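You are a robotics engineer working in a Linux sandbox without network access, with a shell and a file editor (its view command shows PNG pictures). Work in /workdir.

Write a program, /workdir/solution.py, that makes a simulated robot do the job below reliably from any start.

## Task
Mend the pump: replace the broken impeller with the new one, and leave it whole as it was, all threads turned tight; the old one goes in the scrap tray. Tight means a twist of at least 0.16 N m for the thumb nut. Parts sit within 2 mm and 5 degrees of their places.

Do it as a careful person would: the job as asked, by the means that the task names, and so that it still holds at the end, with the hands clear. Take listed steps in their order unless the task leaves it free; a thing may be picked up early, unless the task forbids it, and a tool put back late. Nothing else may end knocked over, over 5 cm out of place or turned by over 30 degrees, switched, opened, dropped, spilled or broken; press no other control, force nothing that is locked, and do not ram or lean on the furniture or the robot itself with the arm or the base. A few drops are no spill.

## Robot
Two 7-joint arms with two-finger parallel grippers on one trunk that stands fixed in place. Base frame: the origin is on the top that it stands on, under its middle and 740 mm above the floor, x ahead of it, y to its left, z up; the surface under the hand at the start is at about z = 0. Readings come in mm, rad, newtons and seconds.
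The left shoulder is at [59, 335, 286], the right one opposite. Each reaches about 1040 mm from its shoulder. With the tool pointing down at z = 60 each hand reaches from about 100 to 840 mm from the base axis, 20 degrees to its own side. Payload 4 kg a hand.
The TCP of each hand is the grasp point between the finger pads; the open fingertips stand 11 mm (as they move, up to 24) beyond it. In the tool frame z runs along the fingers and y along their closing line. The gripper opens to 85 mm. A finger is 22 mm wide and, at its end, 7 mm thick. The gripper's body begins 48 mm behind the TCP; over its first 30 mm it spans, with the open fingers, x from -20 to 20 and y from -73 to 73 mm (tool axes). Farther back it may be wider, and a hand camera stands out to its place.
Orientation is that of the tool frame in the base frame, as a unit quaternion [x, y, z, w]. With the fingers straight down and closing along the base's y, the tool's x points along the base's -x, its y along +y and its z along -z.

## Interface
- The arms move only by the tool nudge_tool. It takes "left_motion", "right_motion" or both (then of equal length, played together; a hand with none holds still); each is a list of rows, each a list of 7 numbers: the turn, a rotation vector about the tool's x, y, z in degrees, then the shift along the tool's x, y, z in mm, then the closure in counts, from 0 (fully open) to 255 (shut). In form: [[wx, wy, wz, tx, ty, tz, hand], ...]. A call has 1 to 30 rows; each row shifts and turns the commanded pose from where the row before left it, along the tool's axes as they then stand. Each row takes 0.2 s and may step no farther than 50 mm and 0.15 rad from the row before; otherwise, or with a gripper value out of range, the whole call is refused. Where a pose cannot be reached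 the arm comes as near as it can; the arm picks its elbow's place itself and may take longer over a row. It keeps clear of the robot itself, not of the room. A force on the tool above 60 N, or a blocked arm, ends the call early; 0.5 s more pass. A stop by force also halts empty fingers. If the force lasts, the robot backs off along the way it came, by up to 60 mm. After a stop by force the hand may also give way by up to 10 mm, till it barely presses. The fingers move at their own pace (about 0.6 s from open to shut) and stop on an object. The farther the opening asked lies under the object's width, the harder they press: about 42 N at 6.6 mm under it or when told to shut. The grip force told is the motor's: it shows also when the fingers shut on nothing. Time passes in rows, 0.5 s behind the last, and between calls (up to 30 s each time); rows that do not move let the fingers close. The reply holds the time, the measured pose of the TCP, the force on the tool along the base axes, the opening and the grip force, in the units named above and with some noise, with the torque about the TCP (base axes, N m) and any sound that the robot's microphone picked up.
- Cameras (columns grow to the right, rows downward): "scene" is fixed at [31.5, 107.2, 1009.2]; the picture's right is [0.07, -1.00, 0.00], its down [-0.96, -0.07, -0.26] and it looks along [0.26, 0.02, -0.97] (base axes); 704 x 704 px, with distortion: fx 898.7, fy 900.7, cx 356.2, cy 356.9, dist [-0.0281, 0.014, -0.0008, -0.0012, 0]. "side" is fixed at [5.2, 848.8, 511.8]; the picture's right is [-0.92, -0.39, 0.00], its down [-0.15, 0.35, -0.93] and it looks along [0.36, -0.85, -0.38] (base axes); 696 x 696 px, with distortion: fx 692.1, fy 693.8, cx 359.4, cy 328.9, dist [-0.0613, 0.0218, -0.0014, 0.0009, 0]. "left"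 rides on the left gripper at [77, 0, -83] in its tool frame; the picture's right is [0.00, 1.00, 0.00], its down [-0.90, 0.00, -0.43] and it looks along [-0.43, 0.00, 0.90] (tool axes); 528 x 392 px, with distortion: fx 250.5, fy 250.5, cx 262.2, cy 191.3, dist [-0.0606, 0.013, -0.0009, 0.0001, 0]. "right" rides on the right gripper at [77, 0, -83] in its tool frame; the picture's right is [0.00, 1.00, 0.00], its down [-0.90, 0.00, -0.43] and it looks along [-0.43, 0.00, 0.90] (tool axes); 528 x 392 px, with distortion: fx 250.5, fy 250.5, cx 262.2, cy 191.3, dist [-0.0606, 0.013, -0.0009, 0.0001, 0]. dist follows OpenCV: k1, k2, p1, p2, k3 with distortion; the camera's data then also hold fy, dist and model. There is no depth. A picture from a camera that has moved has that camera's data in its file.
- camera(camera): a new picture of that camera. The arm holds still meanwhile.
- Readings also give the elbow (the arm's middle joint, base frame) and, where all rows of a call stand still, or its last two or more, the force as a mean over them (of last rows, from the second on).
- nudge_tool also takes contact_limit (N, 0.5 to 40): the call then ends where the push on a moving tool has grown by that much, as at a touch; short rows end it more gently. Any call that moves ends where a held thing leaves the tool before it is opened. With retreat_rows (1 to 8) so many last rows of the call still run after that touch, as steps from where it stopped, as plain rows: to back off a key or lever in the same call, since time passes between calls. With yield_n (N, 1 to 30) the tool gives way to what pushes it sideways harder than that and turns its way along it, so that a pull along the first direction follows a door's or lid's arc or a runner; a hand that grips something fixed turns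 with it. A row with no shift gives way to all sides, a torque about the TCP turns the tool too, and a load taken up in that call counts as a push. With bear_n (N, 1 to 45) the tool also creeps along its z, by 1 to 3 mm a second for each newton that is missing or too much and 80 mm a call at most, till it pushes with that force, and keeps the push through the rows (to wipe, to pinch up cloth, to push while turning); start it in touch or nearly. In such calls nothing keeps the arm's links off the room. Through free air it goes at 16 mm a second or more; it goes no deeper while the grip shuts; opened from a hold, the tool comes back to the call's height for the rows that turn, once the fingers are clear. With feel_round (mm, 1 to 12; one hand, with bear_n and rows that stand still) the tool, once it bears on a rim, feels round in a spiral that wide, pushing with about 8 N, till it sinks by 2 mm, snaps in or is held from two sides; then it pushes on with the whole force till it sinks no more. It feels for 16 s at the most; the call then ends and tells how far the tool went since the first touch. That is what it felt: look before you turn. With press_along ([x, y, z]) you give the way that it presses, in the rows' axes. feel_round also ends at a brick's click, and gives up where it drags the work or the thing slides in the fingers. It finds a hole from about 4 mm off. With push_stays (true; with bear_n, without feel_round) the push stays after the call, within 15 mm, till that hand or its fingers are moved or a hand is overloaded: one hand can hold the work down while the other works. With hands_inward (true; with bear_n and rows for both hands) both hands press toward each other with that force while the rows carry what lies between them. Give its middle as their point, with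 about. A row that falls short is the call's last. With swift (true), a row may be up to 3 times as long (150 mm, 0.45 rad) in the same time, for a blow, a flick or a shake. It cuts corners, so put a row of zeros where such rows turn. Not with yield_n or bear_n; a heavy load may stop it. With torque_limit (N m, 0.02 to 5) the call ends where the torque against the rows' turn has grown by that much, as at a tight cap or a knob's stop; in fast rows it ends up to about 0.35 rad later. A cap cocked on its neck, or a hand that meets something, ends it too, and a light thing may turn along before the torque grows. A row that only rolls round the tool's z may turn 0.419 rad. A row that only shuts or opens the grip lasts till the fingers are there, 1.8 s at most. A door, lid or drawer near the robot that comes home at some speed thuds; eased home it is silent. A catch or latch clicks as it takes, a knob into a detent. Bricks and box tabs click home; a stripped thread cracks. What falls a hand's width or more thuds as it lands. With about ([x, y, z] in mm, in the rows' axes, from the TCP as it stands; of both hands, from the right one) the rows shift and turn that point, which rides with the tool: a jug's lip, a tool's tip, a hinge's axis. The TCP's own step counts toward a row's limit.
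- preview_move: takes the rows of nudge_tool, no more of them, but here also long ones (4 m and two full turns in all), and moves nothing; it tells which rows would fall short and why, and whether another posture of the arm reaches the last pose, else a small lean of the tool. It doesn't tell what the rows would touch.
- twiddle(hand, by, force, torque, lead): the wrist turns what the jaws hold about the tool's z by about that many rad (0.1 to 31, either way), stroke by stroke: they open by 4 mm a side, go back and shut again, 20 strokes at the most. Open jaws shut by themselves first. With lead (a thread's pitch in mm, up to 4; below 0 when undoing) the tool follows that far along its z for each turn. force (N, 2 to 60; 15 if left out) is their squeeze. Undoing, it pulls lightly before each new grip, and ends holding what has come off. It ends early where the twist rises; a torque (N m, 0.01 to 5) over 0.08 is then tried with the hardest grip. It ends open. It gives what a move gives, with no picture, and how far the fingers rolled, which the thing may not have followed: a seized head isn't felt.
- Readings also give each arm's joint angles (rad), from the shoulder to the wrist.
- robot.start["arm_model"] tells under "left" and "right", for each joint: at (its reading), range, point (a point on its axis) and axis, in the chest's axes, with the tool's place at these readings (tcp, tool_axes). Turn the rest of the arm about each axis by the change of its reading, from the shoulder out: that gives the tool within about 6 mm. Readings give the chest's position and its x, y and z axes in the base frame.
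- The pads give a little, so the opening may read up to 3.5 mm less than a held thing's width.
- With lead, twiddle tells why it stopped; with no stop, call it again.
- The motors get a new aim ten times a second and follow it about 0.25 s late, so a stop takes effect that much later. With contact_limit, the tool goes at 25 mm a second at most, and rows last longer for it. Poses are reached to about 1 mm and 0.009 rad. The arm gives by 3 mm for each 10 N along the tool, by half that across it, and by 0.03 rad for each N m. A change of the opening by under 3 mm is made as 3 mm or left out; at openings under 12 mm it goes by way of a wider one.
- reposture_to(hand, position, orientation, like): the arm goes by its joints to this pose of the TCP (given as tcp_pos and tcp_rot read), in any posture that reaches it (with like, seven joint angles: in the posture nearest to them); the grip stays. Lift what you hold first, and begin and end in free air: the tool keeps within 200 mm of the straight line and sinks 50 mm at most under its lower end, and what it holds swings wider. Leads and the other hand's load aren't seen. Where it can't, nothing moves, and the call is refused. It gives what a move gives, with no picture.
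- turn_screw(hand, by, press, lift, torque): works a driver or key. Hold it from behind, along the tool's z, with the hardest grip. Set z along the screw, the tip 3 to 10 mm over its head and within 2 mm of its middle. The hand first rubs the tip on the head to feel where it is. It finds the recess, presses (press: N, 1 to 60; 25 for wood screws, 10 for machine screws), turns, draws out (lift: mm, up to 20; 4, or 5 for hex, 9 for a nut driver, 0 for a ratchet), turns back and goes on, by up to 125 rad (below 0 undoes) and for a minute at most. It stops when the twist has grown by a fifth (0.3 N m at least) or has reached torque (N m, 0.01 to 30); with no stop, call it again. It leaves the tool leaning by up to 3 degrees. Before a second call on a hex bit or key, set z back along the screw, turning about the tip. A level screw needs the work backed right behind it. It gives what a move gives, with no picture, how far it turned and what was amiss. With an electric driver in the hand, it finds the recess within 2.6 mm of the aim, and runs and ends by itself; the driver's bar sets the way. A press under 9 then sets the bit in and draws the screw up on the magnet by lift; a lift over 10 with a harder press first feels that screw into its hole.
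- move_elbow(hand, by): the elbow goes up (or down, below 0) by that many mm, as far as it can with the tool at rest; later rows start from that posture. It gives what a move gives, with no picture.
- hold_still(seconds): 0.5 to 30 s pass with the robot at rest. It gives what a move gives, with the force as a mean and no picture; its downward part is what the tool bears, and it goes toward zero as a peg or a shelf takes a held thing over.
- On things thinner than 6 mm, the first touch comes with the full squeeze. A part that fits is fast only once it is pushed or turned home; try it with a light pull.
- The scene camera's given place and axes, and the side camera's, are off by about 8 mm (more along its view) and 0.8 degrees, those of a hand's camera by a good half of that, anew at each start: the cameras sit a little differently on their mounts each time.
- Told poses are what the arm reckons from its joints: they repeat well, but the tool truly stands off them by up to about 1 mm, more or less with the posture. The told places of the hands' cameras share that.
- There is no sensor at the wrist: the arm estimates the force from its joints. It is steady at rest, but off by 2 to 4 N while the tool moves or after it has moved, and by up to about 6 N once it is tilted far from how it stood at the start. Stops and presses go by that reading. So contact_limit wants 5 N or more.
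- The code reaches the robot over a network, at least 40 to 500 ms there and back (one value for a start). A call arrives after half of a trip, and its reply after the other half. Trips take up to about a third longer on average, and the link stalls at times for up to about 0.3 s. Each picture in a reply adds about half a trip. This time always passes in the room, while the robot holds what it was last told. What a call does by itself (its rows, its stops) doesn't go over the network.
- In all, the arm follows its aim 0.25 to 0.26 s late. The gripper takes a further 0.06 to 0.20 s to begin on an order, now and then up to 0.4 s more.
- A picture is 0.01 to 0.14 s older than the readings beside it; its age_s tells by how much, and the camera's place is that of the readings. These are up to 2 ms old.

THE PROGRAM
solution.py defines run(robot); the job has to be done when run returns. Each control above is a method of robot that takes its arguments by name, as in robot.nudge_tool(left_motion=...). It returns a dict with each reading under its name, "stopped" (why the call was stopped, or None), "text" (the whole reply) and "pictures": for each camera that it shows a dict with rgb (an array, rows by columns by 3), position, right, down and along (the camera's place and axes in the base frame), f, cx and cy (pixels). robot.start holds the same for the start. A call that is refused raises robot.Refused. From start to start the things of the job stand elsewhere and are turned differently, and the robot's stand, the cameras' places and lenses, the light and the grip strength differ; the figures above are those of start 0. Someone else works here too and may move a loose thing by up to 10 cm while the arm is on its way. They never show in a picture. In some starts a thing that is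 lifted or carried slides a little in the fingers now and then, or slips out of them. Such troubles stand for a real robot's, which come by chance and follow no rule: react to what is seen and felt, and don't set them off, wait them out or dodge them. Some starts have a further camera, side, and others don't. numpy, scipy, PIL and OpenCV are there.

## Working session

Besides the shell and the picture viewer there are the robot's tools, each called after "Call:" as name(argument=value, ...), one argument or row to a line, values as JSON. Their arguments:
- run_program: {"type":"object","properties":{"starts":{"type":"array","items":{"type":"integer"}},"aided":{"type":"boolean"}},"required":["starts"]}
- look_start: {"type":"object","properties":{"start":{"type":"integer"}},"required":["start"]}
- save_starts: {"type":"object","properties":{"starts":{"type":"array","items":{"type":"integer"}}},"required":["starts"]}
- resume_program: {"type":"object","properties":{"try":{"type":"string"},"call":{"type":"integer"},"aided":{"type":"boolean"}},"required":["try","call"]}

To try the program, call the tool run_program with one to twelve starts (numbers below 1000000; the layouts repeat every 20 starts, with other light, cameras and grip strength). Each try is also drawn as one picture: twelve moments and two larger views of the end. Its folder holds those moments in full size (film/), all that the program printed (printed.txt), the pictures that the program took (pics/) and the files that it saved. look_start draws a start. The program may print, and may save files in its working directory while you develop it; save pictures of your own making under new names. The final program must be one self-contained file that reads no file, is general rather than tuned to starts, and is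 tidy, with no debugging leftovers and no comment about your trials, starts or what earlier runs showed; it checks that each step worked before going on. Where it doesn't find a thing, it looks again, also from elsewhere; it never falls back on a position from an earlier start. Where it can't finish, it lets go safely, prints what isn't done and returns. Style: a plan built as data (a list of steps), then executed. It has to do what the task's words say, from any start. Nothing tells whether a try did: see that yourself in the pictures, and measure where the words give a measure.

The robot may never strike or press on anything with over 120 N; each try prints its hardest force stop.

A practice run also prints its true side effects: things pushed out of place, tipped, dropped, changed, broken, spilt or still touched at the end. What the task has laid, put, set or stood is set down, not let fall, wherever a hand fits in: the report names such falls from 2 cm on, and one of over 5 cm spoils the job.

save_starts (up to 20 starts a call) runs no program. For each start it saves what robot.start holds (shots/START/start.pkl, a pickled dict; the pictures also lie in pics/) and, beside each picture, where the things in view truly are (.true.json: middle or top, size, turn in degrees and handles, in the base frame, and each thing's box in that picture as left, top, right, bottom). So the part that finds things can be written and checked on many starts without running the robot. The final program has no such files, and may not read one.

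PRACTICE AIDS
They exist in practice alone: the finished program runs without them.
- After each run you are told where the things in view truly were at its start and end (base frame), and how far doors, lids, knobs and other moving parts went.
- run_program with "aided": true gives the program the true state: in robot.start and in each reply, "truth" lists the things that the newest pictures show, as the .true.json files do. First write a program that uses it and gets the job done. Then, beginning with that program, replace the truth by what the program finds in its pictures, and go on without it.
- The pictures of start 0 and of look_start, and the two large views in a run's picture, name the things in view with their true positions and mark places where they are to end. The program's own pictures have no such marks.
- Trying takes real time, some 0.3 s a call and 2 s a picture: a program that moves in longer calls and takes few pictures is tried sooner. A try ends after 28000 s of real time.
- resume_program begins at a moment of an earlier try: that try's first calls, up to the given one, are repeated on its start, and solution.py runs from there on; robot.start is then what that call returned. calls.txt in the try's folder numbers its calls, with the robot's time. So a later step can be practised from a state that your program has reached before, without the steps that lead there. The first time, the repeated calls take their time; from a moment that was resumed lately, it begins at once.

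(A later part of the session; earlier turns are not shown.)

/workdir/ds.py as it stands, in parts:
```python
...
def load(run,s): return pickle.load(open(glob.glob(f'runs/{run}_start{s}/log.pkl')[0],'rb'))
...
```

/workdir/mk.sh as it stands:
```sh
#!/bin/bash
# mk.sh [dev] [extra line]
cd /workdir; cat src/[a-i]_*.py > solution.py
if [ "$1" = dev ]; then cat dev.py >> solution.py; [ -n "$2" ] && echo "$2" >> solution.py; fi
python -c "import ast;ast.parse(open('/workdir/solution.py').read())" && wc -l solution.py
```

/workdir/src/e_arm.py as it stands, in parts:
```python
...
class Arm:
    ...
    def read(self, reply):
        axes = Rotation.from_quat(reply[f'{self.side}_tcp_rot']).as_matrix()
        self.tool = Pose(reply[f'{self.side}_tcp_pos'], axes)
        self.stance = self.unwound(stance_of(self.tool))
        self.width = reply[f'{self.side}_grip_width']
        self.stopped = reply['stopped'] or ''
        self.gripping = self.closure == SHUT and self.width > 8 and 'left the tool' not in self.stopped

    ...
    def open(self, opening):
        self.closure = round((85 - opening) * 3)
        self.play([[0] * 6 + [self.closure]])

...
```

```bash
cd /workdir; N=$(python -c "
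import pickle
print([tuple(pickle.load(open(f'shots/{n}/start.pkl','rb'))['right_tcp_pos'][:2]) for n in (142,145,152)])"); echo $N; ./mk.sh dev "INJECT = 1; _NATURAL = $N"; tail -2 solution.py; python - <<'E'
import re
s=open('/workdir/solution.py').read()
exec(compile(s,'s','exec'),{'__name__':'x'})
print('loads')
E
```

```text
[(436.7, -144.7), (538.7, -349.5), (398.1, -230.0)]
1684 solution.py
        pickle.dump(_META, open('meta.pkl', 'wb')); print(f'robot {_S.clock:.0f} s, real {time.time() - t0:.0f} s, cpu {time.process_time():.0f}, calls {_S.n}, pictures {_S.pics}')
INJECT = 1; _NATURAL = [(436.7, -144.7), (538.7, -349.5), (398.1, -230.0)]
loads
```

Call:
run_program(
  starts=[142,145,152,160,161,162,163,164,165,166,167,168],
  aided=true,
)

```text
start 142: the program ran to its end; ended at 920 s after 465 calls; force stops 0; side effects: none; picture: runs/038_start142/film.png
truly, at the start (base frame, mm): pump motor middle [330.0, 23.0, 61.0], turned -101.0 degrees; new impeller middle [136.0, -58.0, 8.0], turned 5.0 degrees; coin trap middle [330.0, 23.0, 86.0], turned -101.0 degrees; pump housing middle [327.0, 6.0, 97.0], turned -101.0 degrees; clamp ring middle [332.0, 34.0, 116.0], turned -101.0 degrees; lock cap middle [330.0, 23.0, 94.0], turned -101.0 degrees; thumb nut middle [369.0, -11.0, 123.0], turned -101.0 degrees; thumb nut middle [340.0, 73.0, 123.0], turned -101.0 degrees; thumb nut middle [282.0, 6.0, 123.0], turned -101.0 degrees; broken impeller middle [330.0, 23.0, 79.0], turned -101.0 degrees; scrap tray top [155.0, 62.0, 4.0], turned 11.0 degrees; pump leaflet middle [589.0, 240.0, 133.0], turned -90.0 degrees; crown middle [415.0, 290.0, 9.0], turned -90.0 degrees; prize wheel leaflet middle [675.0, -86.0, 133.0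], turned 0.0 degrees; small tier middle [310.0, 295.0, 12.0], turned -90.0 degrees; wheel stand middle [531.0, -310.0, 50.0], turned 0.0 degrees
truly, at the end (base frame, mm): pump motor middle [330.0, 23.0, 61.0], turned -101.0 degrees; new impeller middle [330.0, 23.0, 79.0], turned 80.0 degrees; coin trap middle [241.0, 190.0, 20.0], turned -71.0 degrees; pump housing middle [237.0, -136.0, 31.0], turned -100.0 degrees; clamp ring middle [357.0, -151.0, 8.0], turned -130.0 degrees; lock cap middle [549.0, 19.0, 8.0], turned 130.0 degrees; thumb nut middle [370.0, 149.0, 11.0], turned 3.0 degrees; thumb nut middle [240.0, 119.0, 11.0], turned 73.0 degrees; thumb nut middle [300.0, 159.0, 11.0], turned 14.0 degrees; broken impeller middle [157.0, 62.0, 12.0], turned -120.0 degrees; scrap tray top [157.0, 61.0, 4.0], turned 11.0 degrees; medium tier middle [253.0, 420.0, 13.0], turned -90.0 degrees; fountain base middle [337.0, 590.0, 40.0], turned -90.0 degrees; large tier middle [400.0, 410.0, 13.0], turned -90.0 degrees; switch knob middle [220.0, 315.0, 9.0], turned -20.0 degrees; small tier middle [310.0, 295.0, 12.0], turned -90.0 degrees
810 Could not put on the lock cap: the fingers are empty
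888 Could not put things right: it found no way there; nothing moved
889 Could not put things right: it found no way there; nothing moved
890 Could not put things right: it found no way there; nothing moved
Not done: put on the lock cap; put on the coin trap; put on the housing; put on the clamp ring; screw on thumb nut 3; screw on thumb nut 2; screw on thumb nut 1; tighten thumb nut 1; tighten thumb nut 2; tighten thumb nut 3; tighten thumb nut 1 once more; tighten thumb nut 2 once more; tighten thumb nut 3 once more; see that thumb nut 1 sits in its place; see that thumb nut 2 sits in its place; see that thumb nut 3 sits in its place; see that the broken impeller is in the tray; take the hand away
robot 920 s, real 690 s, cpu 19, calls 462, pictures 84

start 145: the program ran to its end; ended at 1875 s after 840 calls; force stops 0; side effects: none; picture: runs/038_start145/film.png
truly, at the start (base frame, mm): pump motor middle [205.0, -52.0, 61.0], turned -125.0 degrees; new impeller middle [364.0, 153.0, 8.0], turned 129.0 degrees; pump housing middle [195.0, -66.0, 97.0], turned -125.0 degrees; clamp ring middle [211.0, -43.0, 116.0], turned -125.0 degrees; lock cap middle [205.0, -52.0, 94.0], turned -125.0 degrees; thumb nut middle [226.0, -99.0, 123.0], turned -125.0 degrees; thumb nut middle [234.0, -11.0, 123.0], turned -125.0 degrees; thumb nut middle [154.0, -47.0, 123.0], turned -125.0 degrees; broken impeller middle [205.0, -52.0, 79.0], turned -125.0 degrees; scrap tray top [242.0, 147.0, 4.0], turned -17.0 degrees; wheel stand middle [531.0, -310.0, 50.0], turned 0.0 degrees; pointer post middle [450.0, -430.0, 30.0], turned 0.0 degrees; pointer nut middle [580.0, -430.0, 10.0], turned 0.0 degrees; prize wedge middle [700.0, -375.0, 6.0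], turned -92.0 degrees; prize wedge middle [700.0, -275.0, 6.0], turned -87.0 degrees; prize wheel leaflet middle [675.0, -87.0, 133.0], turned 0.0 degrees
truly, at the end (base frame, mm): pump motor middle [205.0, -53.0, 61.0], turned -125.0 degrees; new impeller middle [205.0, -53.0, 79.0], turned 115.0 degrees; pump housing middle [195.0, -66.0, 96.0], turned -125.0 degrees; clamp ring middle [193.0, -52.0, 116.0], turned -5.0 degrees; lock cap middle [205.0, -53.0, 94.0], turned -110.0 degrees; thumb nut middle [227.0, -99.0, 123.0], turned 27.0 degrees; thumb nut middle [234.0, -11.0, 123.0], turned 42.0 degrees; thumb nut middle [154.0, -49.0, 123.0], turned 51.0 degrees; broken impeller middle [243.0, 148.0, 12.0], turned -105.0 degrees; scrap tray top [242.0, 148.0, 4.0], turned -17.0 degrees; scrap tray middle [242.0, 148.0, 11.0], turned -17.0 degrees; medium tier middle [253.0, 420.0, 13.0], turned -90.0 degrees; wheel disc middle [290.0, -295.0, 16.0], turned 14.0 degrees; large tier middle [400.0, 410.0, 13.0], turned -90.0 degrees; fountain base middle [338.0, 590.0, 40.0], turned -90.0 degrees; switch knob middle [220.0, 315.0, 9.0], turned -20.0 degrees
997 Could not put on the clamp ring: the fingers are empty
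The pump is mended.
robot 1875 s, real 1486 s, cpu 32, calls 840, pictures 154

start 152: the program ran to its end; ended at 1897 s after 961 calls; force stops 0; side effects: none; picture: runs/038_start152/film.png
truly, at the start (base frame, mm): pump motor middle [364.0, -69.0, 61.0], turned -91.0 degrees; new impeller middle [182.0, -3.0, 8.0], turned 6.0 degrees; coin trap middle [364.0, -69.0, 86.0], turned -91.0 degrees; pump housing middle [364.0, -85.0, 97.0], turned -91.0 degrees; clamp ring middle [364.0, -57.0, 116.0], turned -91.0 degrees; lock cap middle [364.0, -69.0, 94.0], turned -91.0 degrees; thumb nut middle [408.0, -95.0, 123.0], turned -91.0 degrees; thumb nut middle [364.0, -18.0, 123.0], turned -91.0 degrees; thumb nut middle [319.0, -94.0, 123.0], turned -91.0 degrees; broken impeller middle [364.0, -69.0, 79.0], turned -91.0 degrees; scrap tray top [193.0, 115.0, 4.0], turned -107.0 degrees; pump leaflet middle [589.0, 140.0, 133.0], turned -90.0 degrees; crown middle [415.0, 190.0, 9.0], turned -90.0 degrees; small tier middle [310.0, 195.0, 12.0], turned -90.0 degrees; prize wheel leaflet middle [675.0, -187.0, 133.0], turned 0.0 degrees; scrap tray middle [193.0, 115.0, 11.0], turned -107.0 degrees
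truly, at the end (base frame, mm): pump motor middle [366.0, -68.0, 61.0], turned -90.0 degrees; new impeller middle [366.0, -68.0, 79.0], turned -31.0 degrees; coin trap middle [366.0, -68.0, 86.0], turned -91.0 degrees; pump housing middle [366.0, -84.0, 96.0], turned -90.0 degrees; clamp ring middle [366.0, -56.0, 116.0], turned -91.0 degrees; lock cap middle [366.0, -68.0, 94.0], turned -91.0 degrees; thumb nut middle [410.0, -93.0, 123.0], turned 67.0 degrees; thumb nut middle [366.0, -17.0, 123.0], turned 91.0 degrees; thumb nut middle [321.0, -93.0, 123.0], turned 77.0 degrees; broken impeller middle [192.0, 115.0, 12.0], turned -75.0 degrees; scrap tray top [193.0, 115.0, 4.0], turned -107.0 degrees; scrap tray middle [193.0, 115.0, 11.0], turned -107.0 degrees; small tier middle [310.0, 195.0, 12.0], turned -90.0 degrees; fountain base middle [338.0, 490.0, 40.0], turned -90.0 degrees; switch knob middle [220.0, 215.0, 9.0], turned -20.0 degrees; auger middle [230.0, 640.0, 79.0], turned -70.0 degrees
The pump is mended.
robot 1897 s, real 1523 s, cpu 25, calls 961, pictures 149

start 160: the program ran to its end; ended at 960 s after 409 calls; force stops 0; side effects: dp old was dropped, not set down; picture: runs/038_start160/film.png
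truly, at the start (base frame, mm): pump motor middle [275.0, 33.0, 61.0], turned -75.0 degrees; new impeller middle [408.0, -134.0, 8.0], turned -175.0 degrees; coin trap middle [275.0, 33.0, 86.0], turned -75.0 degrees; pump housing middle [279.0, 17.0, 97.0], turned -75.0 degrees; clamp ring middle [272.0, 44.0, 116.0], turned -75.0 degrees; lock cap middle [275.0, 33.0, 94.0], turned -75.0 degrees; thumb nut middle [324.0, 20.0, 123.0], turned -75.0 degrees; thumb nut middle [262.0, 83.0, 123.0], turned -75.0 degrees; thumb nut middle [239.0, -3.0, 123.0], turned -75.0 degrees; broken impeller middle [275.0, 33.0, 79.0], turned -75.0 degrees; scrap tray top [285.0, 196.0, 4.0], turned -89.0 degrees; scrap tray middle [285.0, 196.0, 11.0], turned -89.0 degrees; small tier middle [310.0, 295.0, 12.0], turned -90.0 degrees; crown middle [415.0, 290.0, 9.0], turned -90.0 degrees; pump leaflet middle [589.0, 240.0, 133.0], turned -90.0 degrees; switch knob middle [220.0, 315.0, 9.0], turned -20.0 degrees
truly, at the end (base frame, mm): pump motor middle [275.0, 33.0, 61.0], turned -75.0 degrees; new impeller middle [408.0, -134.0, 8.0], turned -175.0 degrees; coin trap middle [399.0, 160.0, 20.0], turned -75.0 degrees; pump housing middle [145.0, -54.0, 31.0], turned -75.0 degrees; clamp ring middle [279.0, -122.0, 8.0], turned -135.0 degrees; lock cap middle [121.0, 90.0, 7.0], turned -75.0 degrees; thumb nut middle [390.0, 90.0, 11.0], turned 32.0 degrees; thumb nut middle [169.0, 131.0, 11.0], turned 64.0 degrees; thumb nut middle [151.0, 50.0, 11.0], turned 105.0 degrees; broken impeller middle [280.0, 205.0, 12.0], turned -101.0 degrees; scrap tray top [285.0, 197.0, 4.0], turned -89.0 degrees; medium tier middle [253.0, 420.0, 13.0], turned -90.0 degrees; large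 tier middle [400.0, 410.0, 13.0], turned -90.0 degrees; fountain base middle [338.0, 590.0, 40.0], turned -90.0 degrees; switch knob middle [220.0, 315.0, 9.0], turned -20.0 degrees; small tier middle [310.0, 295.0, 12.0], turned -90.0 degrees
DROP broken impeller
785 Could not put the broken impeller in the scrap tray: the fingers are empty
818 Could not put the broken impeller in the scrap tray: the hand cannot get at the broken impeller
860 Could not put the broken impeller in the scrap tray: the hand cannot get at the broken impeller
902 Could not put the broken impeller in the scrap tray: the hand cannot get at the broken impeller
Not done: put the broken impeller in the scrap tray; put on the new impeller; put on the lock cap; put on the coin trap; put on the housing; put on the clamp ring; screw on thumb nut 3; screw on thumb nut 2; screw on thumb nut 1; tighten thumb nut 1; tighten thumb nut 2; tighten thumb nut 3; tighten thumb nut 1 once more; tighten thumb nut 2 once more; tighten thumb nut 3 once more; see that thumb nut 1 sits in its place; see that thumb nut 2 sits in its place; see that thumb nut 3 sits in its place; see that the broken impeller is in the tray; take the hand away
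robot 960 s, real 683 s, cpu 27, calls 408, pictures 83

start 161: the program ran to its end; ended at 1891 s after 876 calls; force stops 0; side effects: none; picture: runs/038_start161/film.png
truly, at the start (base frame, mm): pump motor middle [321.0, -49.0, 61.0], turned -98.0 degrees; new impeller middle [123.0, -39.0, 8.0], turned 101.0 degrees; coin trap middle [320.0, -49.0, 86.0], turned -98.0 degrees; pump housing middle [318.0, -65.0, 97.0], turned -98.0 degrees; clamp ring middle [322.0, -38.0, 116.0], turned -98.0 degrees; lock cap middle [321.0, -49.0, 94.0], turned -98.0 degrees; thumb nut middle [361.0, -81.0, 123.0], turned -98.0 degrees; thumb nut middle [328.0, 1.0, 123.0], turned -98.0 degrees; thumb nut middle [273.0, -68.0, 123.0], turned -98.0 degrees; broken impeller middle [320.0, -49.0, 79.0], turned -98.0 degrees; scrap tray top [112.0, 148.0, 4.0], turned -101.0 degrees; wheel stand middle [531.0, -310.0, 50.0], turned 0.0 degrees; pump leaflet middle [589.0, 240.0, 133.0], turned -90.0 degrees; prize wheel leaflet middle [675.0, -87.0, 133.0], turned 0.0 degrees; pointer post middle [450.0, -430.0, 30.0], turned 0.0 degrees; crown middle [415.0, 290.0, 9.0], turned -90.0 degrees
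truly, at the end (base frame, mm): pump motor middle [319.0, -49.0, 61.0], turned -100.0 degrees; new impeller middle [319.0, -49.0, 79.0], turned 141.0 degrees; coin trap middle [319.0, -49.0, 86.0], turned -100.0 degrees; pump housing middle [316.0, -66.0, 97.0], turned -100.0 degrees; clamp ring middle [327.0, -57.0, 117.0], turned 139.0 degrees; lock cap middle [319.0, -49.0, 94.0], turned -100.0 degrees; thumb nut middle [358.0, -82.0, 124.0], turned 159.0 degrees; thumb nut middle [328.0, 1.0, 123.0], turned -43.0 degrees; thumb nut middle [271.0, -67.0, 124.0], turned 155.0 degrees; broken impeller middle [110.0, 149.0, 12.0], turned -75.0 degrees; scrap tray top [112.0, 148.0, 4.0], turned -101.0 degrees; scrap tray middle [112.0, 148.0, 11.0], turned -101.0 degrees; medium tier middle [253.0, 420.0, 13.0], turned -90.0 degrees; wheel disc middle [290.0, -295.0, 16.0], turned 14.0 degrees; fountain base middle [338.0, 590.0, 40.0], turned -90.0 degrees; large tier middle [400.0, 410.0, 13.0], turned -90.0 degrees
DROP clamp ring
638 Could not take off the clamp ring: the fingers are empty
DROP new impeller
895 Could not put on the new impeller: the fingers are empty
The pump is mended.
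robot 1891 s, real 1387 s, cpu 35, calls 874, pictures 161

start 162: the program ran to its end; ended at 1197 s after 517 calls; force stops 0; side effects: dp old was dropped, not set down; picture: runs/038_start162/film.png
truly, at the start (base frame, mm): pump motor middle [330.0, 22.0, 61.0], turned -101.0 degrees; new impeller middle [136.0, -58.0, 8.0], turned 5.0 degrees; coin trap middle [330.0, 22.0, 86.0], turned -101.0 degrees; pump housing middle [327.0, 6.0, 97.0], turned -101.0 degrees; clamp ring middle [332.0, 34.0, 116.0], turned -101.0 degrees; lock cap middle [330.0, 22.0, 94.0], turned -101.0 degrees; thumb nut middle [369.0, -11.0, 123.0], turned -101.0 degrees; thumb nut middle [340.0, 73.0, 123.0], turned -101.0 degrees; thumb nut middle [282.0, 6.0, 123.0], turned -101.0 degrees; broken impeller middle [330.0, 22.0, 79.0], turned -101.0 degrees; scrap tray top [155.0, 62.0, 4.0], turned 11.0 degrees; prize wheel leaflet middle [675.0, -87.0, 133.0], turned 0.0 degrees; wheel stand middle [531.0, -310.0, 50.0], turned 0.0 degrees; wheel disc middle [290.0, -295.0, 16.0], turned 14.0 degrees; pump leaflet middle [589.0, 240.0, 133.0], turned -90.0 degrees; small tier middle [310.0, 295.0, 12.0], turned -90.0 degrees
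truly, at the end (base frame, mm): pump motor middle [330.0, 22.0, 61.0], turned -101.0 degrees; new impeller middle [136.0, -58.0, 8.0], turned 5.0 degrees; coin trap middle [250.0, 180.0, 20.0], turned -72.0 degrees; pump housing middle [237.0, -135.0, 31.0], turned -101.0 degrees; clamp ring middle [368.0, -150.0, 8.0], turned -131.0 degrees; lock cap middle [380.0, 190.0, 7.0], turned -101.0 degrees; thumb nut middle [381.0, 140.0, 11.0], turned -38.0 degrees; thumb nut middle [239.0, 111.0, 11.0], turned 72.0 degrees; thumb nut middle [320.0, 161.0, 11.0], turned 40.0 degrees; broken impeller middle [166.0, 45.0, 12.0], turned 24.0 degrees; scrap tray top [152.0, 62.0, 4.0], turned 10.0 degrees; medium tier middle [253.0, 420.0, 13.0], turned -90.0 degrees; large tier middle [400.0, 410.0, 13.0], turned -90.0 degrees; fountain base middle [338.0, 590.0, 40.0], turned -90.0 degrees; switch knob middle [220.0, 315.0, 9.0], turned -20.0 degrees; small tier middle [310.0, 295.0, 12.0], turned -90.0 degrees
DROP broken impeller
742 Could not put the broken impeller in the scrap tray: the fingers are empty
772 Could not put things right: the hand cannot get at the broken impeller
809 Could not put things right: the hand cannot get at the broken impeller
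846 Could not put things right: the hand cannot get at the broken impeller
846 Could not put the broken impeller in the scrap tray: the hand cannot get at the broken impeller
884 Could not put things right: the hand cannot get at the broken impeller
921 Could not put things right: the hand cannot get at the broken impeller
959 Could not put things right: the hand cannot get at the broken impeller
959 Could not put the broken impeller in the scrap tray: the hand cannot get at the broken impeller
996 Could not put things right: the hand cannot get at the broken impeller
1033 Could not put things right: the hand cannot get at the broken impeller
1070 Could not put things right: the hand cannot get at the broken impeller
1070 Could not put the broken impeller in the scrap tray: the hand cannot get at the broken impeller
1108 Could not put things right: the hand cannot get at the broken impeller
1145 Could not put things right: the hand cannot get at the broken impeller
1182 Could not put things right: the hand cannot get at the broken impeller
Not done: put the broken impeller in the scrap tray; put on the new impeller; put on the lock cap; put on the coin trap; put on the housing; put on the clamp ring; screw on thumb nut 3; screw on thumb nut 2; screw on thumb nut 1; tighten thumb nut 1; tighten thumb nut 2; tighten thumb nut 3; tighten thumb nut 1 once more; tighten thumb nut 2 once more; tighten thumb nut 3 once more; see that thumb nut 1 sits in its place; see that thumb nut 2 sits in its place; see that thumb nut 3 sits in its place; see that the broken impeller is in the tray; take the hand away
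robot 1197 s, real 768 s, cpu 49, calls 516, pictures 123

start 163: the program ran to its end; ended at 1859 s after 883 calls; force stops 0; side effects: none; picture: runs/038_start163/film.png
truly, at the start (base frame, mm): pump motor middle [274.0, -107.0, 61.0], turned -84.0 degrees; new impeller middle [424.0, -211.0, 8.0], turned 3.0 degrees; coin trap middle [274.0, -107.0, 86.0], turned -84.0 degrees; pump housing middle [276.0, -123.0, 97.0], turned -84.0 degrees; clamp ring middle [273.0, -95.0, 116.0], turned -84.0 degrees; lock cap middle [274.0, -107.0, 94.0], turned -84.0 degrees; thumb nut middle [321.0, -128.0, 123.0], turned -84.0 degrees; thumb nut middle [269.0, -56.0, 123.0], turned -84.0 degrees; thumb nut middle [233.0, -136.0, 123.0], turned -84.0 degrees; broken impeller middle [274.0, -107.0, 79.0], turned -84.0 degrees; scrap tray top [227.0, 66.0, 4.0], turned -83.0 degrees; pump leaflet middle [589.0, 140.0, 133.0], turned -90.0 degrees; wheel disc middle [290.0, -395.0, 16.0], turned 14.0 degrees; crown middle [415.0, 190.0, 9.0], turned -90.0 degrees; wheel stand middle [531.0, -410.0, 50.0], turned 0.0 degrees; small tier middle [310.0, 195.0, 12.0], turned -90.0 degrees
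truly, at the end (base frame, mm): pump motor middle [276.0, -106.0, 61.0], turned -85.0 degrees; new impeller middle [276.0, -106.0, 79.0], turned -85.0 degrees; pump housing middle [278.0, -123.0, 96.0], turned -85.0 degrees; clamp ring middle [276.0, -95.0, 116.0], turned -85.0 degrees; lock cap middle [276.0, -106.0, 94.0], turned -85.0 degrees; thumb nut middle [323.0, -128.0, 123.0], turned 69.0 degrees; thumb nut middle [272.0, -55.0, 123.0], turned 89.0 degrees; thumb nut middle [235.0, -135.0, 123.0], turned 87.0 degrees; broken impeller middle [226.0, 66.0, 12.0], turned -105.0 degrees; scrap tray top [227.0, 66.0, 4.0], turned -83.0 degrees; scrap tray middle [227.0, 66.0, 11.0], turned -83.0 degrees; small tier middle [310.0, 195.0, 12.0], turned -90.0 degrees; fountain base middle [338.0, 490.0, 40.0], turned -90.0 degrees; auger middle [230.0, 640.0, 79.0], turned -70.0 degrees; switch knob middle [220.0, 215.0, 9.0], turned -20.0 degrees; crown middle [415.0, 190.0, 9.0], turned -90.0 degrees
DROP coin trap
680 Could not take off the coin trap: the fingers are empty
DROP new impeller
877 Could not put on the new impeller: the fingers are empty
The pump is mended.
robot 1859 s, real 1445 s, cpu 34, calls 881, pictures 166

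start 164: the program ran to its end; ended at 1883 s after 890 calls; force stops 0; side effects: none; picture: runs/038_start164/film.png
truly, at the start (base frame, mm): pump motor middle [202.0, -82.0, 61.0], turned -121.0 degrees; new impeller middle [361.0, -227.0, 8.0], turned -19.0 degrees; pump housing middle [193.0, -96.0, 97.0], turned -121.0 degrees; clamp ring middle [208.0, -72.0, 116.0], turned -121.0 degrees; lock cap middle [202.0, -82.0, 94.0], turned -121.0 degrees; thumb nut middle [226.0, -127.0, 123.0], turned -121.0 degrees; thumb nut middle [228.0, -39.0, 123.0], turned -121.0 degrees; thumb nut middle [151.0, -81.0, 123.0], turned -121.0 degrees; broken impeller middle [202.0, -82.0, 79.0], turned -121.0 degrees; scrap tray top [191.0, 122.0, 4.0], turned -85.0 degrees; pointer post middle [450.0, -530.0, 30.0], turned 0.0 degrees; pump leaflet middle [589.0, 140.0, 133.0], turned -90.0 degrees; wheel stand middle [531.0, -410.0, 50.0], turned 0.0 degrees; pointer nut middle [580.0, -530.0, 10.0], turned 0.0 degrees; pointer middle [325.0, -530.0, 5.0], turned 6.0 degrees; wheel disc middle [290.0, -395.0, 16.0], turned 14.0 degrees
truly, at the end (base frame, mm): pump motor middle [203.0, -83.0, 61.0], turned -122.0 degrees; new impeller middle [202.0, -83.0, 79.0], turned -3.0 degrees; pump housing middle [194.0, -97.0, 96.0], turned -122.0 degrees; clamp ring middle [208.0, -94.0, 116.0], turned 118.0 degrees; lock cap middle [203.0, -83.0, 94.0], turned -136.0 degrees; thumb nut middle [227.0, -128.0, 123.0], turned 25.0 degrees; thumb nut middle [229.0, -40.0, 123.0], turned 73.0 degrees; thumb nut middle [152.0, -81.0, 123.0], turned 62.0 degrees; broken impeller middle [191.0, 123.0, 12.0], turned -90.0 degrees; scrap tray top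 [191.0, 122.0, 4.0], turned -85.0 degrees; scrap tray middle [191.0, 122.0, 11.0], turned -85.0 degrees; small tier middle [310.0, 195.0, 12.0], turned -90.0 degrees; fountain base middle [338.0, 490.0, 40.0], turned -90.0 degrees; switch knob middle [220.0, 215.0, 9.0], turned -20.0 degrees; auger middle [230.0, 640.0, 79.0], turned -70.0 degrees; crown middle [415.0, 190.0, 9.0], turned -90.0 degrees
DROP clamp ring
616 Could not take off the clamp ring: the fingers are empty
DROP thumb nut 3
1050 Could not screw on thumb nut 3: the fingers are empty
The pump is mended.
robot 1883 s, real 1435 s, cpu 37, calls 888, pictures 167

start 165: the program ran to its end; ended at 2146 s after 937 calls; force stops 0; side effects: none; picture: runs/038_start165/film.png
truly, at the start (base frame, mm): pump motor middle [205.0, -52.0, 61.0], turned -125.0 degrees; new impeller middle [364.0, 153.0, 8.0], turned 129.0 degrees; pump housing middle [195.0, -66.0, 97.0], turned -125.0 degrees; clamp ring middle [211.0, -43.0, 116.0], turned -125.0 degrees; lock cap middle [205.0, -52.0, 94.0], turned -125.0 degrees; thumb nut middle [226.0, -99.0, 123.0], turned -125.0 degrees; thumb nut middle [234.0, -11.0, 123.0], turned -125.0 degrees; thumb nut middle [154.0, -47.0, 123.0], turned -125.0 degrees; broken impeller middle [205.0, -52.0, 79.0], turned -125.0 degrees; scrap tray top [242.0, 147.0, 4.0], turned -17.0 degrees; pump leaflet middle [589.0, 240.0, 133.0], turned -90.0 degrees; crown middle [415.0, 290.0, 9.0], turned -90.0 degrees; prize wheel leaflet middle [675.0, -87.0, 133.0], turned 0.0 degrees; scrap tray middle [242.0, 147.0, 11.0], turned -17.0 degrees; wheel stand middle [531.0, -310.0, 50.0], turned 0.0 degrees; wheel disc middle [290.0, -295.0,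 16.0], turned 14.0 degrees
truly, at the end (base frame, mm): pump motor middle [204.0, -55.0, 61.0], turned -127.0 degrees; new impeller middle [204.0, -55.0, 79.0], turned 113.0 degrees; pump housing middle [195.0, -68.0, 96.0], turned -127.0 degrees; clamp ring middle [209.0, -66.0, 116.0], turned 113.0 degrees; lock cap middle [204.0, -55.0, 94.0], turned -142.0 degrees; thumb nut middle [224.0, -101.0, 123.0], turned 19.0 degrees; thumb nut middle [235.0, -14.0, 123.0], turned 41.0 degrees; thumb nut middle [154.0, -48.0, 123.0], turned 50.0 degrees; broken impeller middle [241.0, 147.0, 12.0], turned -105.0 degrees; scrap tray top [242.0, 148.0, 4.0], turned -17.0 degrees; scrap tray middle [242.0, 148.0, 11.0], turned -17.0 degrees; medium tier middle [253.0, 420.0, 13.0], turned -90.0 degrees; wheel disc middle [290.0, -295.0, 16.0], turned 14.0 degrees; fountain base middle [338.0, 590.0, 40.0], turned -90.0 degrees; large tier middle [400.0, 410.0, 13.0], turned -90.0 degrees; switch knob middle [220.0, 315.0, 9.0], turned -20.0 degrees
DROP clamp ring
655 Could not take off the clamp ring: the fingers are empty
1014 Could not put on the coin trap: the coin trap is not to be seen
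DROP housing
1112 Could not put on the housing: the fingers are empty
The pump is mended.
robot 2146 s, real 1616 s, cpu 42, calls 935, pictures 180

start 166: the program ran to its end; ended at 918 s after 418 calls; force stops 0; side effects: dp old was dropped, not set down; picture: runs/038_start166/film.png
truly, at the start (base frame, mm): pump motor middle [171.0, -6.0, 61.0], turned -119.0 degrees; new impeller middle [312.0, -221.0, 8.0], turned 69.0 degrees; pump housing middle [162.0, -20.0, 97.0], turned -119.0 degrees; clamp ring middle [176.0, 4.0, 116.0], turned -119.0 degrees; lock cap middle [171.0, -6.0, 94.0], turned -119.0 degrees; thumb nut middle [196.0, -50.0, 123.0], turned -119.0 degrees; thumb nut middle [196.0, 39.0, 123.0], turned -119.0 degrees; thumb nut middle [120.0, -6.0, 123.0], turned -119.0 degrees; broken impeller middle [171.0, -6.0, 79.0], turned -119.0 degrees; scrap tray top [351.0, 55.0, 4.0], turned 81.0 degrees; pump leaflet middle [589.0, 140.0, 133.0], turned -90.0 degrees; crown middle [415.0, 190.0, 9.0], turned -90.0 degrees; small tier middle [310.0, 195.0, 12.0], turned -90.0 degrees; prize wheel leaflet middle [675.0, -186.0, 133.0], turned 0.0 degrees; large tier middle [400.0, 310.0, 13.0], turned -90.0 degrees; scrap tray middle [351.0, 55.0, 11.0], turned 81.0 degrees
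truly, at the end (base frame, mm): pump motor middle [170.0, -6.0, 61.0], turned -120.0 degrees; new impeller middle [312.0, -221.0, 8.0], turned 69.0 degrees; coin trap middle [251.0, -121.0, 20.0], turned -60.0 degrees; pump housing middle [160.0, 176.0, 31.0], turned -60.0 degrees; clamp ring middle [356.0, -80.0, 8.0], turned -120.0 degrees; lock cap middle [391.0, 130.0, 7.0], turned -150.0 degrees; thumb nut middle [301.0, -31.0, 11.0], turned -8.0 degrees; thumb nut middle [121.0, 119.0, 11.0], turned 20.0 degrees; thumb nut middle [240.0, 109.0, 11.0], turned 45.0 degrees; broken impeller middle [350.0, 57.0, 12.0], turned -121.0 degrees; scrap tray top [351.0, 55.0, 4.0], turned 81.0 degrees; fountain base middle [337.0, 490.0, 40.0], turned -90.0 degrees; medium tier middle [253.0, 320.0, 13.0], turned -90.0 degrees; prize wheel leaflet middle [675.0, -186.0, 133.0], turned 0.0 degrees; large tier middle [400.0, 310.0, 13.0], turned -90.0 degrees
DROP broken impeller
755 Could not put the broken impeller in the scrap tray: the fingers are empty
786 Could not put the broken impeller in the scrap tray: the hand cannot get at the broken impeller
825 Could not put the broken impeller in the scrap tray: the hand cannot get at the broken impeller
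864 Could not put the broken impeller in the scrap tray: the hand cannot get at the broken impeller
Not done: put the broken impeller in the scrap tray; put on the new impeller; put on the lock cap; put on the coin trap; put on the housing; put on the clamp ring; screw on thumb nut 3; screw on thumb nut 2; screw on thumb nut 1; tighten thumb nut 1; tighten thumb nut 2; tighten thumb nut 3; tighten thumb nut 1 once more; tighten thumb nut 2 once more; tighten thumb nut 3 once more; see that thumb nut 1 sits in its place; see that thumb nut 2 sits in its place; see that thumb nut 3 sits in its place; see that the broken impeller is in the tray; take the hand away
robot 918 s, real 649 s, cpu 26, calls 417, pictures 83

start 167: the program ran to its end; ended at 2143 s after 887 calls; force stops 0; side effects: none; picture: runs/038_start167/film.png
truly, at the start (base frame, mm): pump motor middle [187.0, -55.0, 61.0], turned -85.0 degrees; new impeller middle [264.0, -204.0, 8.0], turned 101.0 degrees; coin trap middle [187.0, -55.0, 86.0], turned -85.0 degrees; pump housing middle [189.0, -72.0, 97.0], turned -85.0 degrees; clamp ring middle [186.0, -44.0, 116.0], turned -85.0 degrees; lock cap middle [187.0, -55.0, 94.0], turned -85.0 degrees; thumb nut middle [234.0, -77.0, 123.0], turned -85.0 degrees; thumb nut middle [183.0, -5.0, 123.0], turned -85.0 degrees; thumb nut middle [146.0, -85.0, 123.0], turned -85.0 degrees; broken impeller middle [187.0, -55.0, 79.0], turned -85.0 degrees; scrap tray top [345.0, 28.0, 4.0], turned -90.0 degrees; pump leaflet middle [589.0, 140.0, 133.0], turned -90.0 degrees; crown middle [415.0, 190.0, 9.0], turned -90.0 degrees; scrap tray middle [345.0, 28.0, 11.0], turned -90.0 degrees; prize wheel leaflet middle [675.0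, -187.0, 133.0], turned 0.0 degrees; small tier middle [310.0, 195.0, 12.0], turned -90.0 degrees
truly, at the end (base frame, mm): pump motor middle [183.0, -55.0, 61.0], turned -86.0 degrees; new impeller middle [183.0, -55.0, 79.0], turned 94.0 degrees; pump housing middle [183.0, -72.0, 96.0], turned -86.0 degrees; clamp ring middle [193.0, -60.0, 116.0], turned 154.0 degrees; lock cap middle [183.0, -55.0, 94.0], turned -101.0 degrees; thumb nut middle [229.0, -77.0, 123.0], turned 77.0 degrees; thumb nut middle [179.0, -4.0, 123.0], turned 72.0 degrees; thumb nut middle [141.0, -83.0, 123.0], turned 75.0 degrees; broken impeller middle [344.0, 28.0, 12.0], turned -120.0 degrees; scrap tray top [345.0, 28.0, 4.0], turned -90.0 degrees; scrap tray middle [345.0, 28.0, 11.0], turned -90.0 degrees; small tier middle [310.0, 195.0, 12.0], turned -90.0 degrees; fountain base middle [338.0, 490.0, 40.0], turned -90.0 degrees; auger middle [230.0, 640.0, 79.0], turned -70.0 degrees; switch knob middle [220.0, 215.0, 9.0], turned -20.0 degrees; crown middle [415.0, 190.0, 9.0], turned -90.0 degrees
DROP clamp ring
697 Could not take off the clamp ring: the fingers are empty
DROP new impeller
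1017 Could not put on the new impeller: the fingers are empty
The pump is mended.
robot 2143 s, real 1560 s, cpu 37, calls 885, pictures 166

start 168: the program ran to its end; ended at 1886 s after 857 calls; force stops 0; side effects: none; picture: runs/038_start168/film.png
truly, at the start (base frame, mm): pump motor middle [227.0, -105.0, 61.0], turned -99.0 degrees; new impeller middle [385.0, -158.0, 8.0], turned -17.0 degrees; pump housing middle [224.0, -122.0, 97.0], turned -99.0 degrees; clamp ring middle [228.0, -94.0, 116.0], turned -99.0 degrees; lock cap middle [227.0, -105.0, 94.0], turned -99.0 degrees; thumb nut middle [266.0, -137.0, 123.0], turned -99.0 degrees; thumb nut middle [235.0, -55.0, 123.0], turned -99.0 degrees; thumb nut middle [179.0, -124.0, 123.0], turned -99.0 degrees; broken impeller middle [227.0, -105.0, 79.0], turned -99.0 degrees; scrap tray top [268.0, 78.0, 4.0], turned -96.0 degrees; wheel disc middle [290.0, -395.0, 16.0], turned 14.0 degrees; wheel stand middle [531.0, -410.0, 50.0], turned 0.0 degrees; pointer post middle [450.0, -530.0, 30.0], turned 0.0 degrees; pointer middle [325.0, -530.0, 5.0], turned 6.0 degrees; pump leaflet middle [589.0, 140.0, 133.0], turned -90.0 degrees; peg block middle [325.0, -597.0, 11.0], turned 0.0 degrees
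truly, at the end (base frame, mm): pump motor middle [226.0, -106.0, 61.0], turned -99.0 degrees; new impeller middle [226.0, -105.0, 79.0], turned -40.0 degrees; pump housing middle [223.0, -122.0, 96.0], turned -99.0 degrees; clamp ring middle [227.0, -94.0, 116.0], turned -99.0 degrees; lock cap middle [226.0, -106.0, 94.0], turned -81.0 degrees; thumb nut middle [266.0, -138.0, 123.0], turned 45.0 degrees; thumb nut middle [234.0, -55.0, 123.0], turned 68.0 degrees; thumb nut middle [178.0, -124.0, 123.0], turned 81.0 degrees; broken impeller middle [268.0, 78.0, 12.0], turned -105.0 degrees; scrap tray top [268.0, 78.0, 4.0], turned -96.0 degrees; scrap tray middle [268.0, 78.0, 11.0], turned -96.0 degrees; small tier middle [310.0, 195.0, 12.0], turned -90.0 degrees; fountain base middle [338.0, 490.0, 40.0], turned -90.0 degrees; switch knob middle [220.0, 215.0, 9.0], turned -20.0 degrees; crown middle [415.0, 190.0, 9.0], turned -90.0 degrees; medium tier middle [253.0, 320.0, 13.0], turned -90.0 degrees
DROP lock cap
755 Could not take off the lock cap: the fingers are empty
DROP housing
998 Could not put on the housing: the fingers are empty
The pump is mended.
robot 1886 s, real 1427 s, cpu 35, calls 855, pictures 160
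```

```bash
cd /workdir; python rep.py 038 | cut -c1-200
```

```text
038_start142 grip 33.7
  #409 !nudge_tool ['heard: thud'] stopped in row 11 (right hand): the held thing left the tool; the commanded pose is now the measured one rolled=None p=[348.1 191.1 175.7] w=0.0 q=[ 0.9 0.8 
  #409 ** TROUBLE the fingers are empty [play < move < travel < line_up < guide_in < put_on]
  #412 !nudge_tool ['right hand out of reach, approached as far as the arm can: row 10 (row 10: joint 6 at its end (1 is at the shoulder); short by 9.0 mm and 0.0 rad)'] None rolled=None p=[34
  #423 ANYWAY lock cap place=[350. 180. 8.] s=0.96 n=156 at=[351.2 181. 12. ] tilt=180 yaw=-178 low=-0.2 TRUE [([351.0, 181.0, 7.0], 180)]
  #436 put things right: slide +0.0 z=392.3 true  z=380 tilt=180
  #446 HANDOVER right back: L [ 407.9 -102.2 409.5 260. 89.1] w=15.6 q=[-0.2 0.7 -0.7 1.9 -1.5 1.1 -0.7] F=[-2.1 -2.6 -1.9] R [ 399.8 -150.5 409.6 -99.9 -90.6] q=[-0.2 0.4 0.3 2.2 -1.4 1.8 2.7
  #448 ** TROUBLE it found no way there; nothing moved [_answer < call < call < swing < free_hands < stand_up < recover]
  #449 ** TROUBLE it found no way there; nothing moved [_answer < call < call < swing < free_hands < recover]
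  #450 ** TROUBLE it found no way there; nothing moved [_answer < call < call < swing < free_hands < recover]
  #454 !nudge_tool ['heard: thud'] None rolled=None p=[ 408.2 -102.2 269.6] w=27.4 q=[-0.1 1. -0.6 1.9 -1.5 1.1 -0.3]
038_start145 grip 37.5 [251, 248, 260] [152, 171, 177]
  #479 SEEK the clamp ring -> [353. 51.5 0. ] err=[-0.4 -0.6] dyaw=0 z=0 tilt=0
  #493 !nudge_tool stopped in row 5 (right hand): the held thing left the tool; the commanded pose is now the measured one rolled=None p=[353.7 52.1 93.6] w=0.0 q=[ 0.7 0.7 -0.3 1.7 0.3 0.8 0.
  #493 ** TROUBLE the fingers are empty [play < move < travel < line_up < guide_in < put_on]
  #507 ANYWAY clamp ring place=[350. 55. 8.] s=1.00 n=900 at=[352.6 51.4 0.4] tilt=0 yaw=85 low=1.8 TRUE [([363.0, 56.0, 8.0], 0)]
038_start152 grip 38.7 [252, 267, 258] [158, 186, 170]
  #335 take off the clamp ring: slide +6.7 z=0.8 true  z=0 tilt=0
  #357 take off the housing: slide +3.3 z=61.2 true  z=54 tilt=4
  #361 take off the housing: slide +2.4 z=0.3 true  z=-1 tilt=2
038_start160 grip 37.0
  #351 DROP broken impeller at [286.5 196. 155. ]
  #352 ** TROUBLE the fingers are empty [play < move < travel < scrap]
  #366 ANYWAY broken impeller place=[280. 205. 8.] s=0.75 n=254 at=[280.3 204.6 4.6] tilt=1 yaw=7 low=4.3 TRUE [([280.0, 205.0, 12.0], 0)]
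  #366 ** TROUBLE the hand cannot get at the broken impeller [scrap]
  #379 ANYWAY broken impeller place=[280. 205. 8.] s=0.78 n=264 at=[280.2 204.8 4.8] tilt=1 yaw=-6 low=4.5 TRUE [([280.0, 205.0, 12.0], 0)]
  #379 ** TROUBLE the hand cannot get at the broken impeller [scrap]
  #392 ANYWAY broken impeller place=[280. 205. 8.] s=0.78 n=266 at=[280.3 204.8 4.8] tilt=1 yaw=4 low=4.5 TRUE [([280.0, 205.0, 12.0], 0)]
  #392 ** TROUBLE the hand cannot get at the broken impeller [scrap]
  #405 ANYWAY broken impeller place=[280. 205. 8.] s=0.77 n=263 at=[280.5 204.8 5. ] tilt=1 yaw=-1 low=4.7 TRUE [([280.0, 205.0, 12.0], 0)]
038_start161 grip 32.4 [262, 239, 256] [259, 57, 256]
  #259 DROP clamp ring at [390.9 150.2 105.1]
  #260 ** TROUBLE the fingers are empty [play < move < travel < set_down < take_off]
  #274 ANYWAY clamp ring place=[385. 150. 8.] s=1.00 n=887 at=[390.6 149.5 0.4] tilt=0 yaw=21 low=1.8 TRUE [([393.0, 161.0, 8.0], 0)]
  #417 DROP new impeller at [188.8 -41.7 175.5]
  #418 ** TROUBLE the fingers are empty [play < move < travel < line_up < guide_in < put_on]
  #432 ANYWAY new impeller place=[135. -40. 8.] s=0.97 n=377 at=[136. -38.2 0.3] tilt=0 yaw=-19 low=0.1 TRUE [([136.0, -39.0, 8.0], 0)]
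038_start162 grip 30.1
  #355 DROP broken impeller at [155.3 60.1 179.9]
  #356 ** TROUBLE the fingers are empty [play < move < travel < scrap]
  #370 ANYWAY broken impeller place=[165. 45. 20.] s=1.00 n=323 at=[166.4 44.7 19.8] tilt=179 yaw=35 low=4.0 TRUE [([166.0, 45.0, 12.0], 180)]
  #370 ** TROUBLE the hand cannot get at the broken impeller [gather < stand_up < recover]
  #383 ANYWAY broken impeller place=[165. 45. 20.] s=1.00 n=322 at=[166.2 44.6 19.7] tilt=180 yaw=-178 low=4.0 TRUE [([166.0, 45.0, 12.0], 180)]
  #383 ** TROUBLE the hand cannot get at the broken impeller [gather < stand_up < recover]
  #396 ANYWAY broken impeller place=[165. 45. 20.] s=1.00 n=324 at=[166.4 44.6 19.5] tilt=179 yaw=116 low=3.7 TRUE [([166.0, 45.0, 12.0], 180)]
  #396 ** TROUBLE the hand cannot get at the broken impeller [gather < stand_up < recover]
  #396 ** TROUBLE the hand cannot get at the broken impeller [scrap]
  #409 ANYWAY broken impeller place=[165. 45. 20.] s=1.00 n=322 at=[166.3 44.5 19.8] tilt=179 yaw=36 low=4.0 TRUE [([166.0, 45.0, 12.0], 180)]
  #409 ** TROUBLE the hand cannot get at the broken impeller [gather < stand_up < recover]
  #422 ANYWAY broken impeller place=[165. 45. 20.] s=1.00 n=322 at=[166.2 44.6 19.5] tilt=180 yaw=7 low=3.8 TRUE [([166.0, 45.0, 12.0], 180)]
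  #422 ** TROUBLE the hand cannot get at the broken impeller [gather < stand_up < recover]
  #435 ANYWAY broken impeller place=[165. 45. 20.] s=1.00 n=324 at=[166.2 44.6 20.2] tilt=180 yaw=34 low=4.4 TRUE [([166.0, 45.0, 12.0], 180)]
  #435 ** TROUBLE the hand cannot get at the broken impeller [gather < stand_up < recover]
  #435 ** TROUBLE the hand cannot get at the broken impeller [scrap]
  #448 ANYWAY broken impeller place=[165. 45. 20.] s=1.00 n=323 at=[166.2 44.5 19.7] tilt=180 yaw=88 low=3.9 TRUE [([166.0, 45.0, 12.0], 180)]
  #448 ** TROUBLE the hand cannot get at the broken impeller [gather < stand_up < recover]
  #461 ANYWAY broken impeller place=[165. 45. 20.] s=1.00 n=322 at=[166.2 44.5 19.2] tilt=180 yaw=6 low=3.5 TRUE [([166.0, 45.0, 12.0], 180)]
  #461 ** TROUBLE the hand cannot get at the broken impeller [gather < stand_up < recover]
  #474 ANYWAY broken impeller place=[165. 45. 20.] s=1.00 n=322 at=[166.3 44.5 19.5] tilt=180 yaw=34 low=3.7 TRUE [([166.0, 45.0, 12.0], 180)]
  #474 ** TROUBLE the hand cannot get at the broken impeller [gather < stand_up < recover]
  #474 ** TROUBLE the hand cannot get at the broken impeller [scrap]
  #487 ANYWAY broken impeller place=[165. 45. 20.] s=1.00 n=322 at=[166.3 44.6 19.4] tilt=180 yaw=179 low=3.7 TRUE [([166.0, 45.0, 12.0], 180)]
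  #487 ** TROUBLE the hand cannot get at the broken impeller [gather < stand_up < recover]
  #500 ANYWAY broken impeller place=[165. 45. 20.] s=1.00 n=323 at=[166.3 44.5 19.6] tilt=180 yaw=179 low=3.9 TRUE [([166.0, 45.0, 12.0], 180)]
  #500 ** TROUBLE the hand cannot get at the broken impeller [gather < stand_up < recover]
  #513 ANYWAY broken impeller place=[165. 45. 20.] s=1.00 n=323 at=[166.4 44.5 19.8] tilt=180 yaw=59 low=4.1 TRUE [([166.0, 45.0, 12.0], 180)]
  #513 ** TROUBLE the hand cannot get at the broken impeller [gather < stand_up < recover]
038_start163 grip 33.1 [256, 254, 253] [155, 177, 173]
  #293 DROP coin trap at [ 349.3 -290.8 121.3]
  #294 ** TROUBLE the fingers are empty [play < move < travel < set_down < take_off]
  #309 ANYWAY coin trap place=[ 350. -290. 14.] s=0.90 n=485 at=[ 351.4 -290.7 -0.5] tilt=1 yaw=1 low=-1.0 TRUE [([351.0, -290.0, 20.0], 0)]
  #419 DROP new impeller at [ 354.2 -192.7 176.2]
  #420 ** TROUBLE the fingers are empty [play < move < travel < line_up < guide_in < put_on]
  #435 ANYWAY new impeller place=[ 370. -215. 14.] s=0.97 n=383 at=[ 375.2 -217.3 0.1] tilt=0 yaw=32 low=-0.1 TRUE [([375.0, -217.0, 8.0], 0)]
038_start164 grip 34.5 [242, 277, 262] [148, 199, 185]
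  #251 DROP clamp ring at [350.4 80.4 120. ]
  #252 ** TROUBLE the fingers are empty [play < move < travel < set_down < take_off]
  #266 ANYWAY clamp ring place=[350. 80. 8.] s=1.00 n=897 at=[352.2 79.7 0. ] tilt=0 yaw=-2 low=1.2 TRUE [([358.0, 89.0, 8.0], 0)]
  #275 SEEK the clamp ring -> [416.4 17.1 -0. ] err=[-0.4 0.9] dyaw=1 z=0 tilt=0
  #546 DROP thumb nut 3 at [150.8 -80.4 180.4]
  #547 ** TROUBLE the fingers are empty [play < move < travel < line_up < guide_in < screw_on]
  #557 ANYWAY thumb nut place=[150.8 -80.7 133.9] s=0.85 n=180 at=[163.3 -77.3 113.4] tilt=9 yaw=61 low=112.3 TRUE [([271.0, 30.0, 11.0], 0), ([331.0, -121.0, 11.0], 0), ([165.0, -75.0, 124.0]
  #583 ANYWAY thumb nut place=[ 300. -180. 20.] s=0.92 n=190 at=[ 302.1 -181.3 -0.2] tilt=2 yaw=151 low=-0.5 TRUE [([271.0, 30.0, 11.0], 0), ([331.0, -121.0, 11.0], 0), ([302.0, -182.0, 11.0],
038_start165 grip 32.1 [248, 249, 256] [149, 176, 181]
  #248 DROP clamp ring at [ 350.3 -160.3 106.8]
  #249 ** TROUBLE the fingers are empty [play < move < travel < set_down < take_off]
  #263 ANYWAY clamp ring place=[ 345. -145. 8.] s=1.00 n=885 at=[ 353.3 -152.5 -0.4] tilt=0 yaw=-6 low=0.8 TRUE [([361.0, -144.0, 8.0], 0)]
  #465 ** TROUBLE the coin trap is not to be seen [seek < new < sight < reach_for < pick < fetch < put_on]
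  #478 ANYWAY coin trap place=[ 65. 100. 56.] s=0.94 n=454 at=[47.6 88.9 -0.3] tilt=0 yaw=-13 low=-0.5 TRUE [([49.0, 89.0, 20.0], 0)]
  #518 DROP housing at [380.2 31.3 219.8]
  #519 ** TROUBLE the fingers are empty [play < move < travel < line_up < guide_in < put_on]
  #533 ANYWAY pump housing place=[440. 70. 26.] s=0.78 n=302 at=[450.7 68.5 -1. ] tilt=1 yaw=-78 low=-1.7 TRUE [([455.0, 53.0, 31.0], 1)]
038_start166 grip 39.4
  #360 DROP broken impeller at [349.4 56.3 143.3]
  #361 ** TROUBLE the fingers are empty [play < move < travel < scrap]
  #375 ANYWAY broken impeller place=[350. 55. 8.] s=0.74 n=241 at=[349.6 57.5 4.4] tilt=0 yaw=-1 low=4.2 TRUE [([350.0, 57.0, 12.0], 0)]
  #375 ** TROUBLE the hand cannot get at the broken impeller [scrap]
  #388 ANYWAY broken impeller place=[350. 55. 8.] s=0.78 n=253 at=[349.7 57.8 5. ] tilt=3 yaw=61 low=4.0 TRUE [([350.0, 57.0, 12.0], 0)]
  #388 ** TROUBLE the hand cannot get at the broken impeller [scrap]
  #401 ANYWAY broken impeller place=[350. 55. 8.] s=0.76 n=249 at=[349.8 57.4 4.3] tilt=1 yaw=67 low=4.0 TRUE [([350.0, 57.0, 12.0], 0)]
  #401 ** TROUBLE the hand cannot get at the broken impeller [scrap]
  #414 ANYWAY broken impeller place=[350. 55. 8.] s=0.75 n=244 at=[349.8 57.5 4.6] tilt=1 yaw=62 low=4.2 TRUE [([350.0, 57.0, 12.0], 0)]
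038_start167 grip 39.5 [264, 242, 247] [164, 158, 164]
  #250 DROP clamp ring at [150.7 151. 106.4]
  #251 ** TROUBLE the fingers are empty [play < move < travel < set_down < take_off]
  #265 ANYWAY clamp ring place=[150. 150. 8.] s=1.00 n=922 at=[149.8 151. 0.4] tilt=0 yaw=39 low=1.8 TRUE [([149.0, 163.0, 8.0], 0)]
  #423 DROP new impeller at [ 309.8 -179. 147.4]
  #424 ** TROUBLE the fingers are empty [play < move < travel < line_up < guide_in < put_on]
  #438 ANYWAY new impeller place=[ 310. -180. 8.] s=0.98 n=381 at=[ 310.4 -179.7 -0. ] tilt=0 yaw=160 low=-0.2 TRUE [([312.0, -180.0, 8.0], 0)]
038_start168 grip 37.6 [242, 246, 261] [144, 173, 181]
  #325 DROP lock cap at [410.6 -11. 178. ]
  #326 ** TROUBLE the fingers are empty [play < move < travel < set_down < take_off]
  #340 ANYWAY lock cap place=[375. -25. 8.] s=1.00 n=110 at=[377.6 -24. -0.5] tilt=4 yaw=-118 low=-1.0 TRUE [([378.0, -24.0, 7.0], 0)]
  #481 DROP housing at [342.5 41.3 220.6]
  #482 ** TROUBLE the fingers are empty [play < move < travel < line_up < guide_in < put_on]
  #496 ANYWAY pump housing place=[390. 105. 38.] s=0.99 n=615 at=[402.7 116.5 -0. ] tilt=0 yaw=-91 low=-0.2 TRUE [([403.0, 100.0, 31.0], 0)]
```

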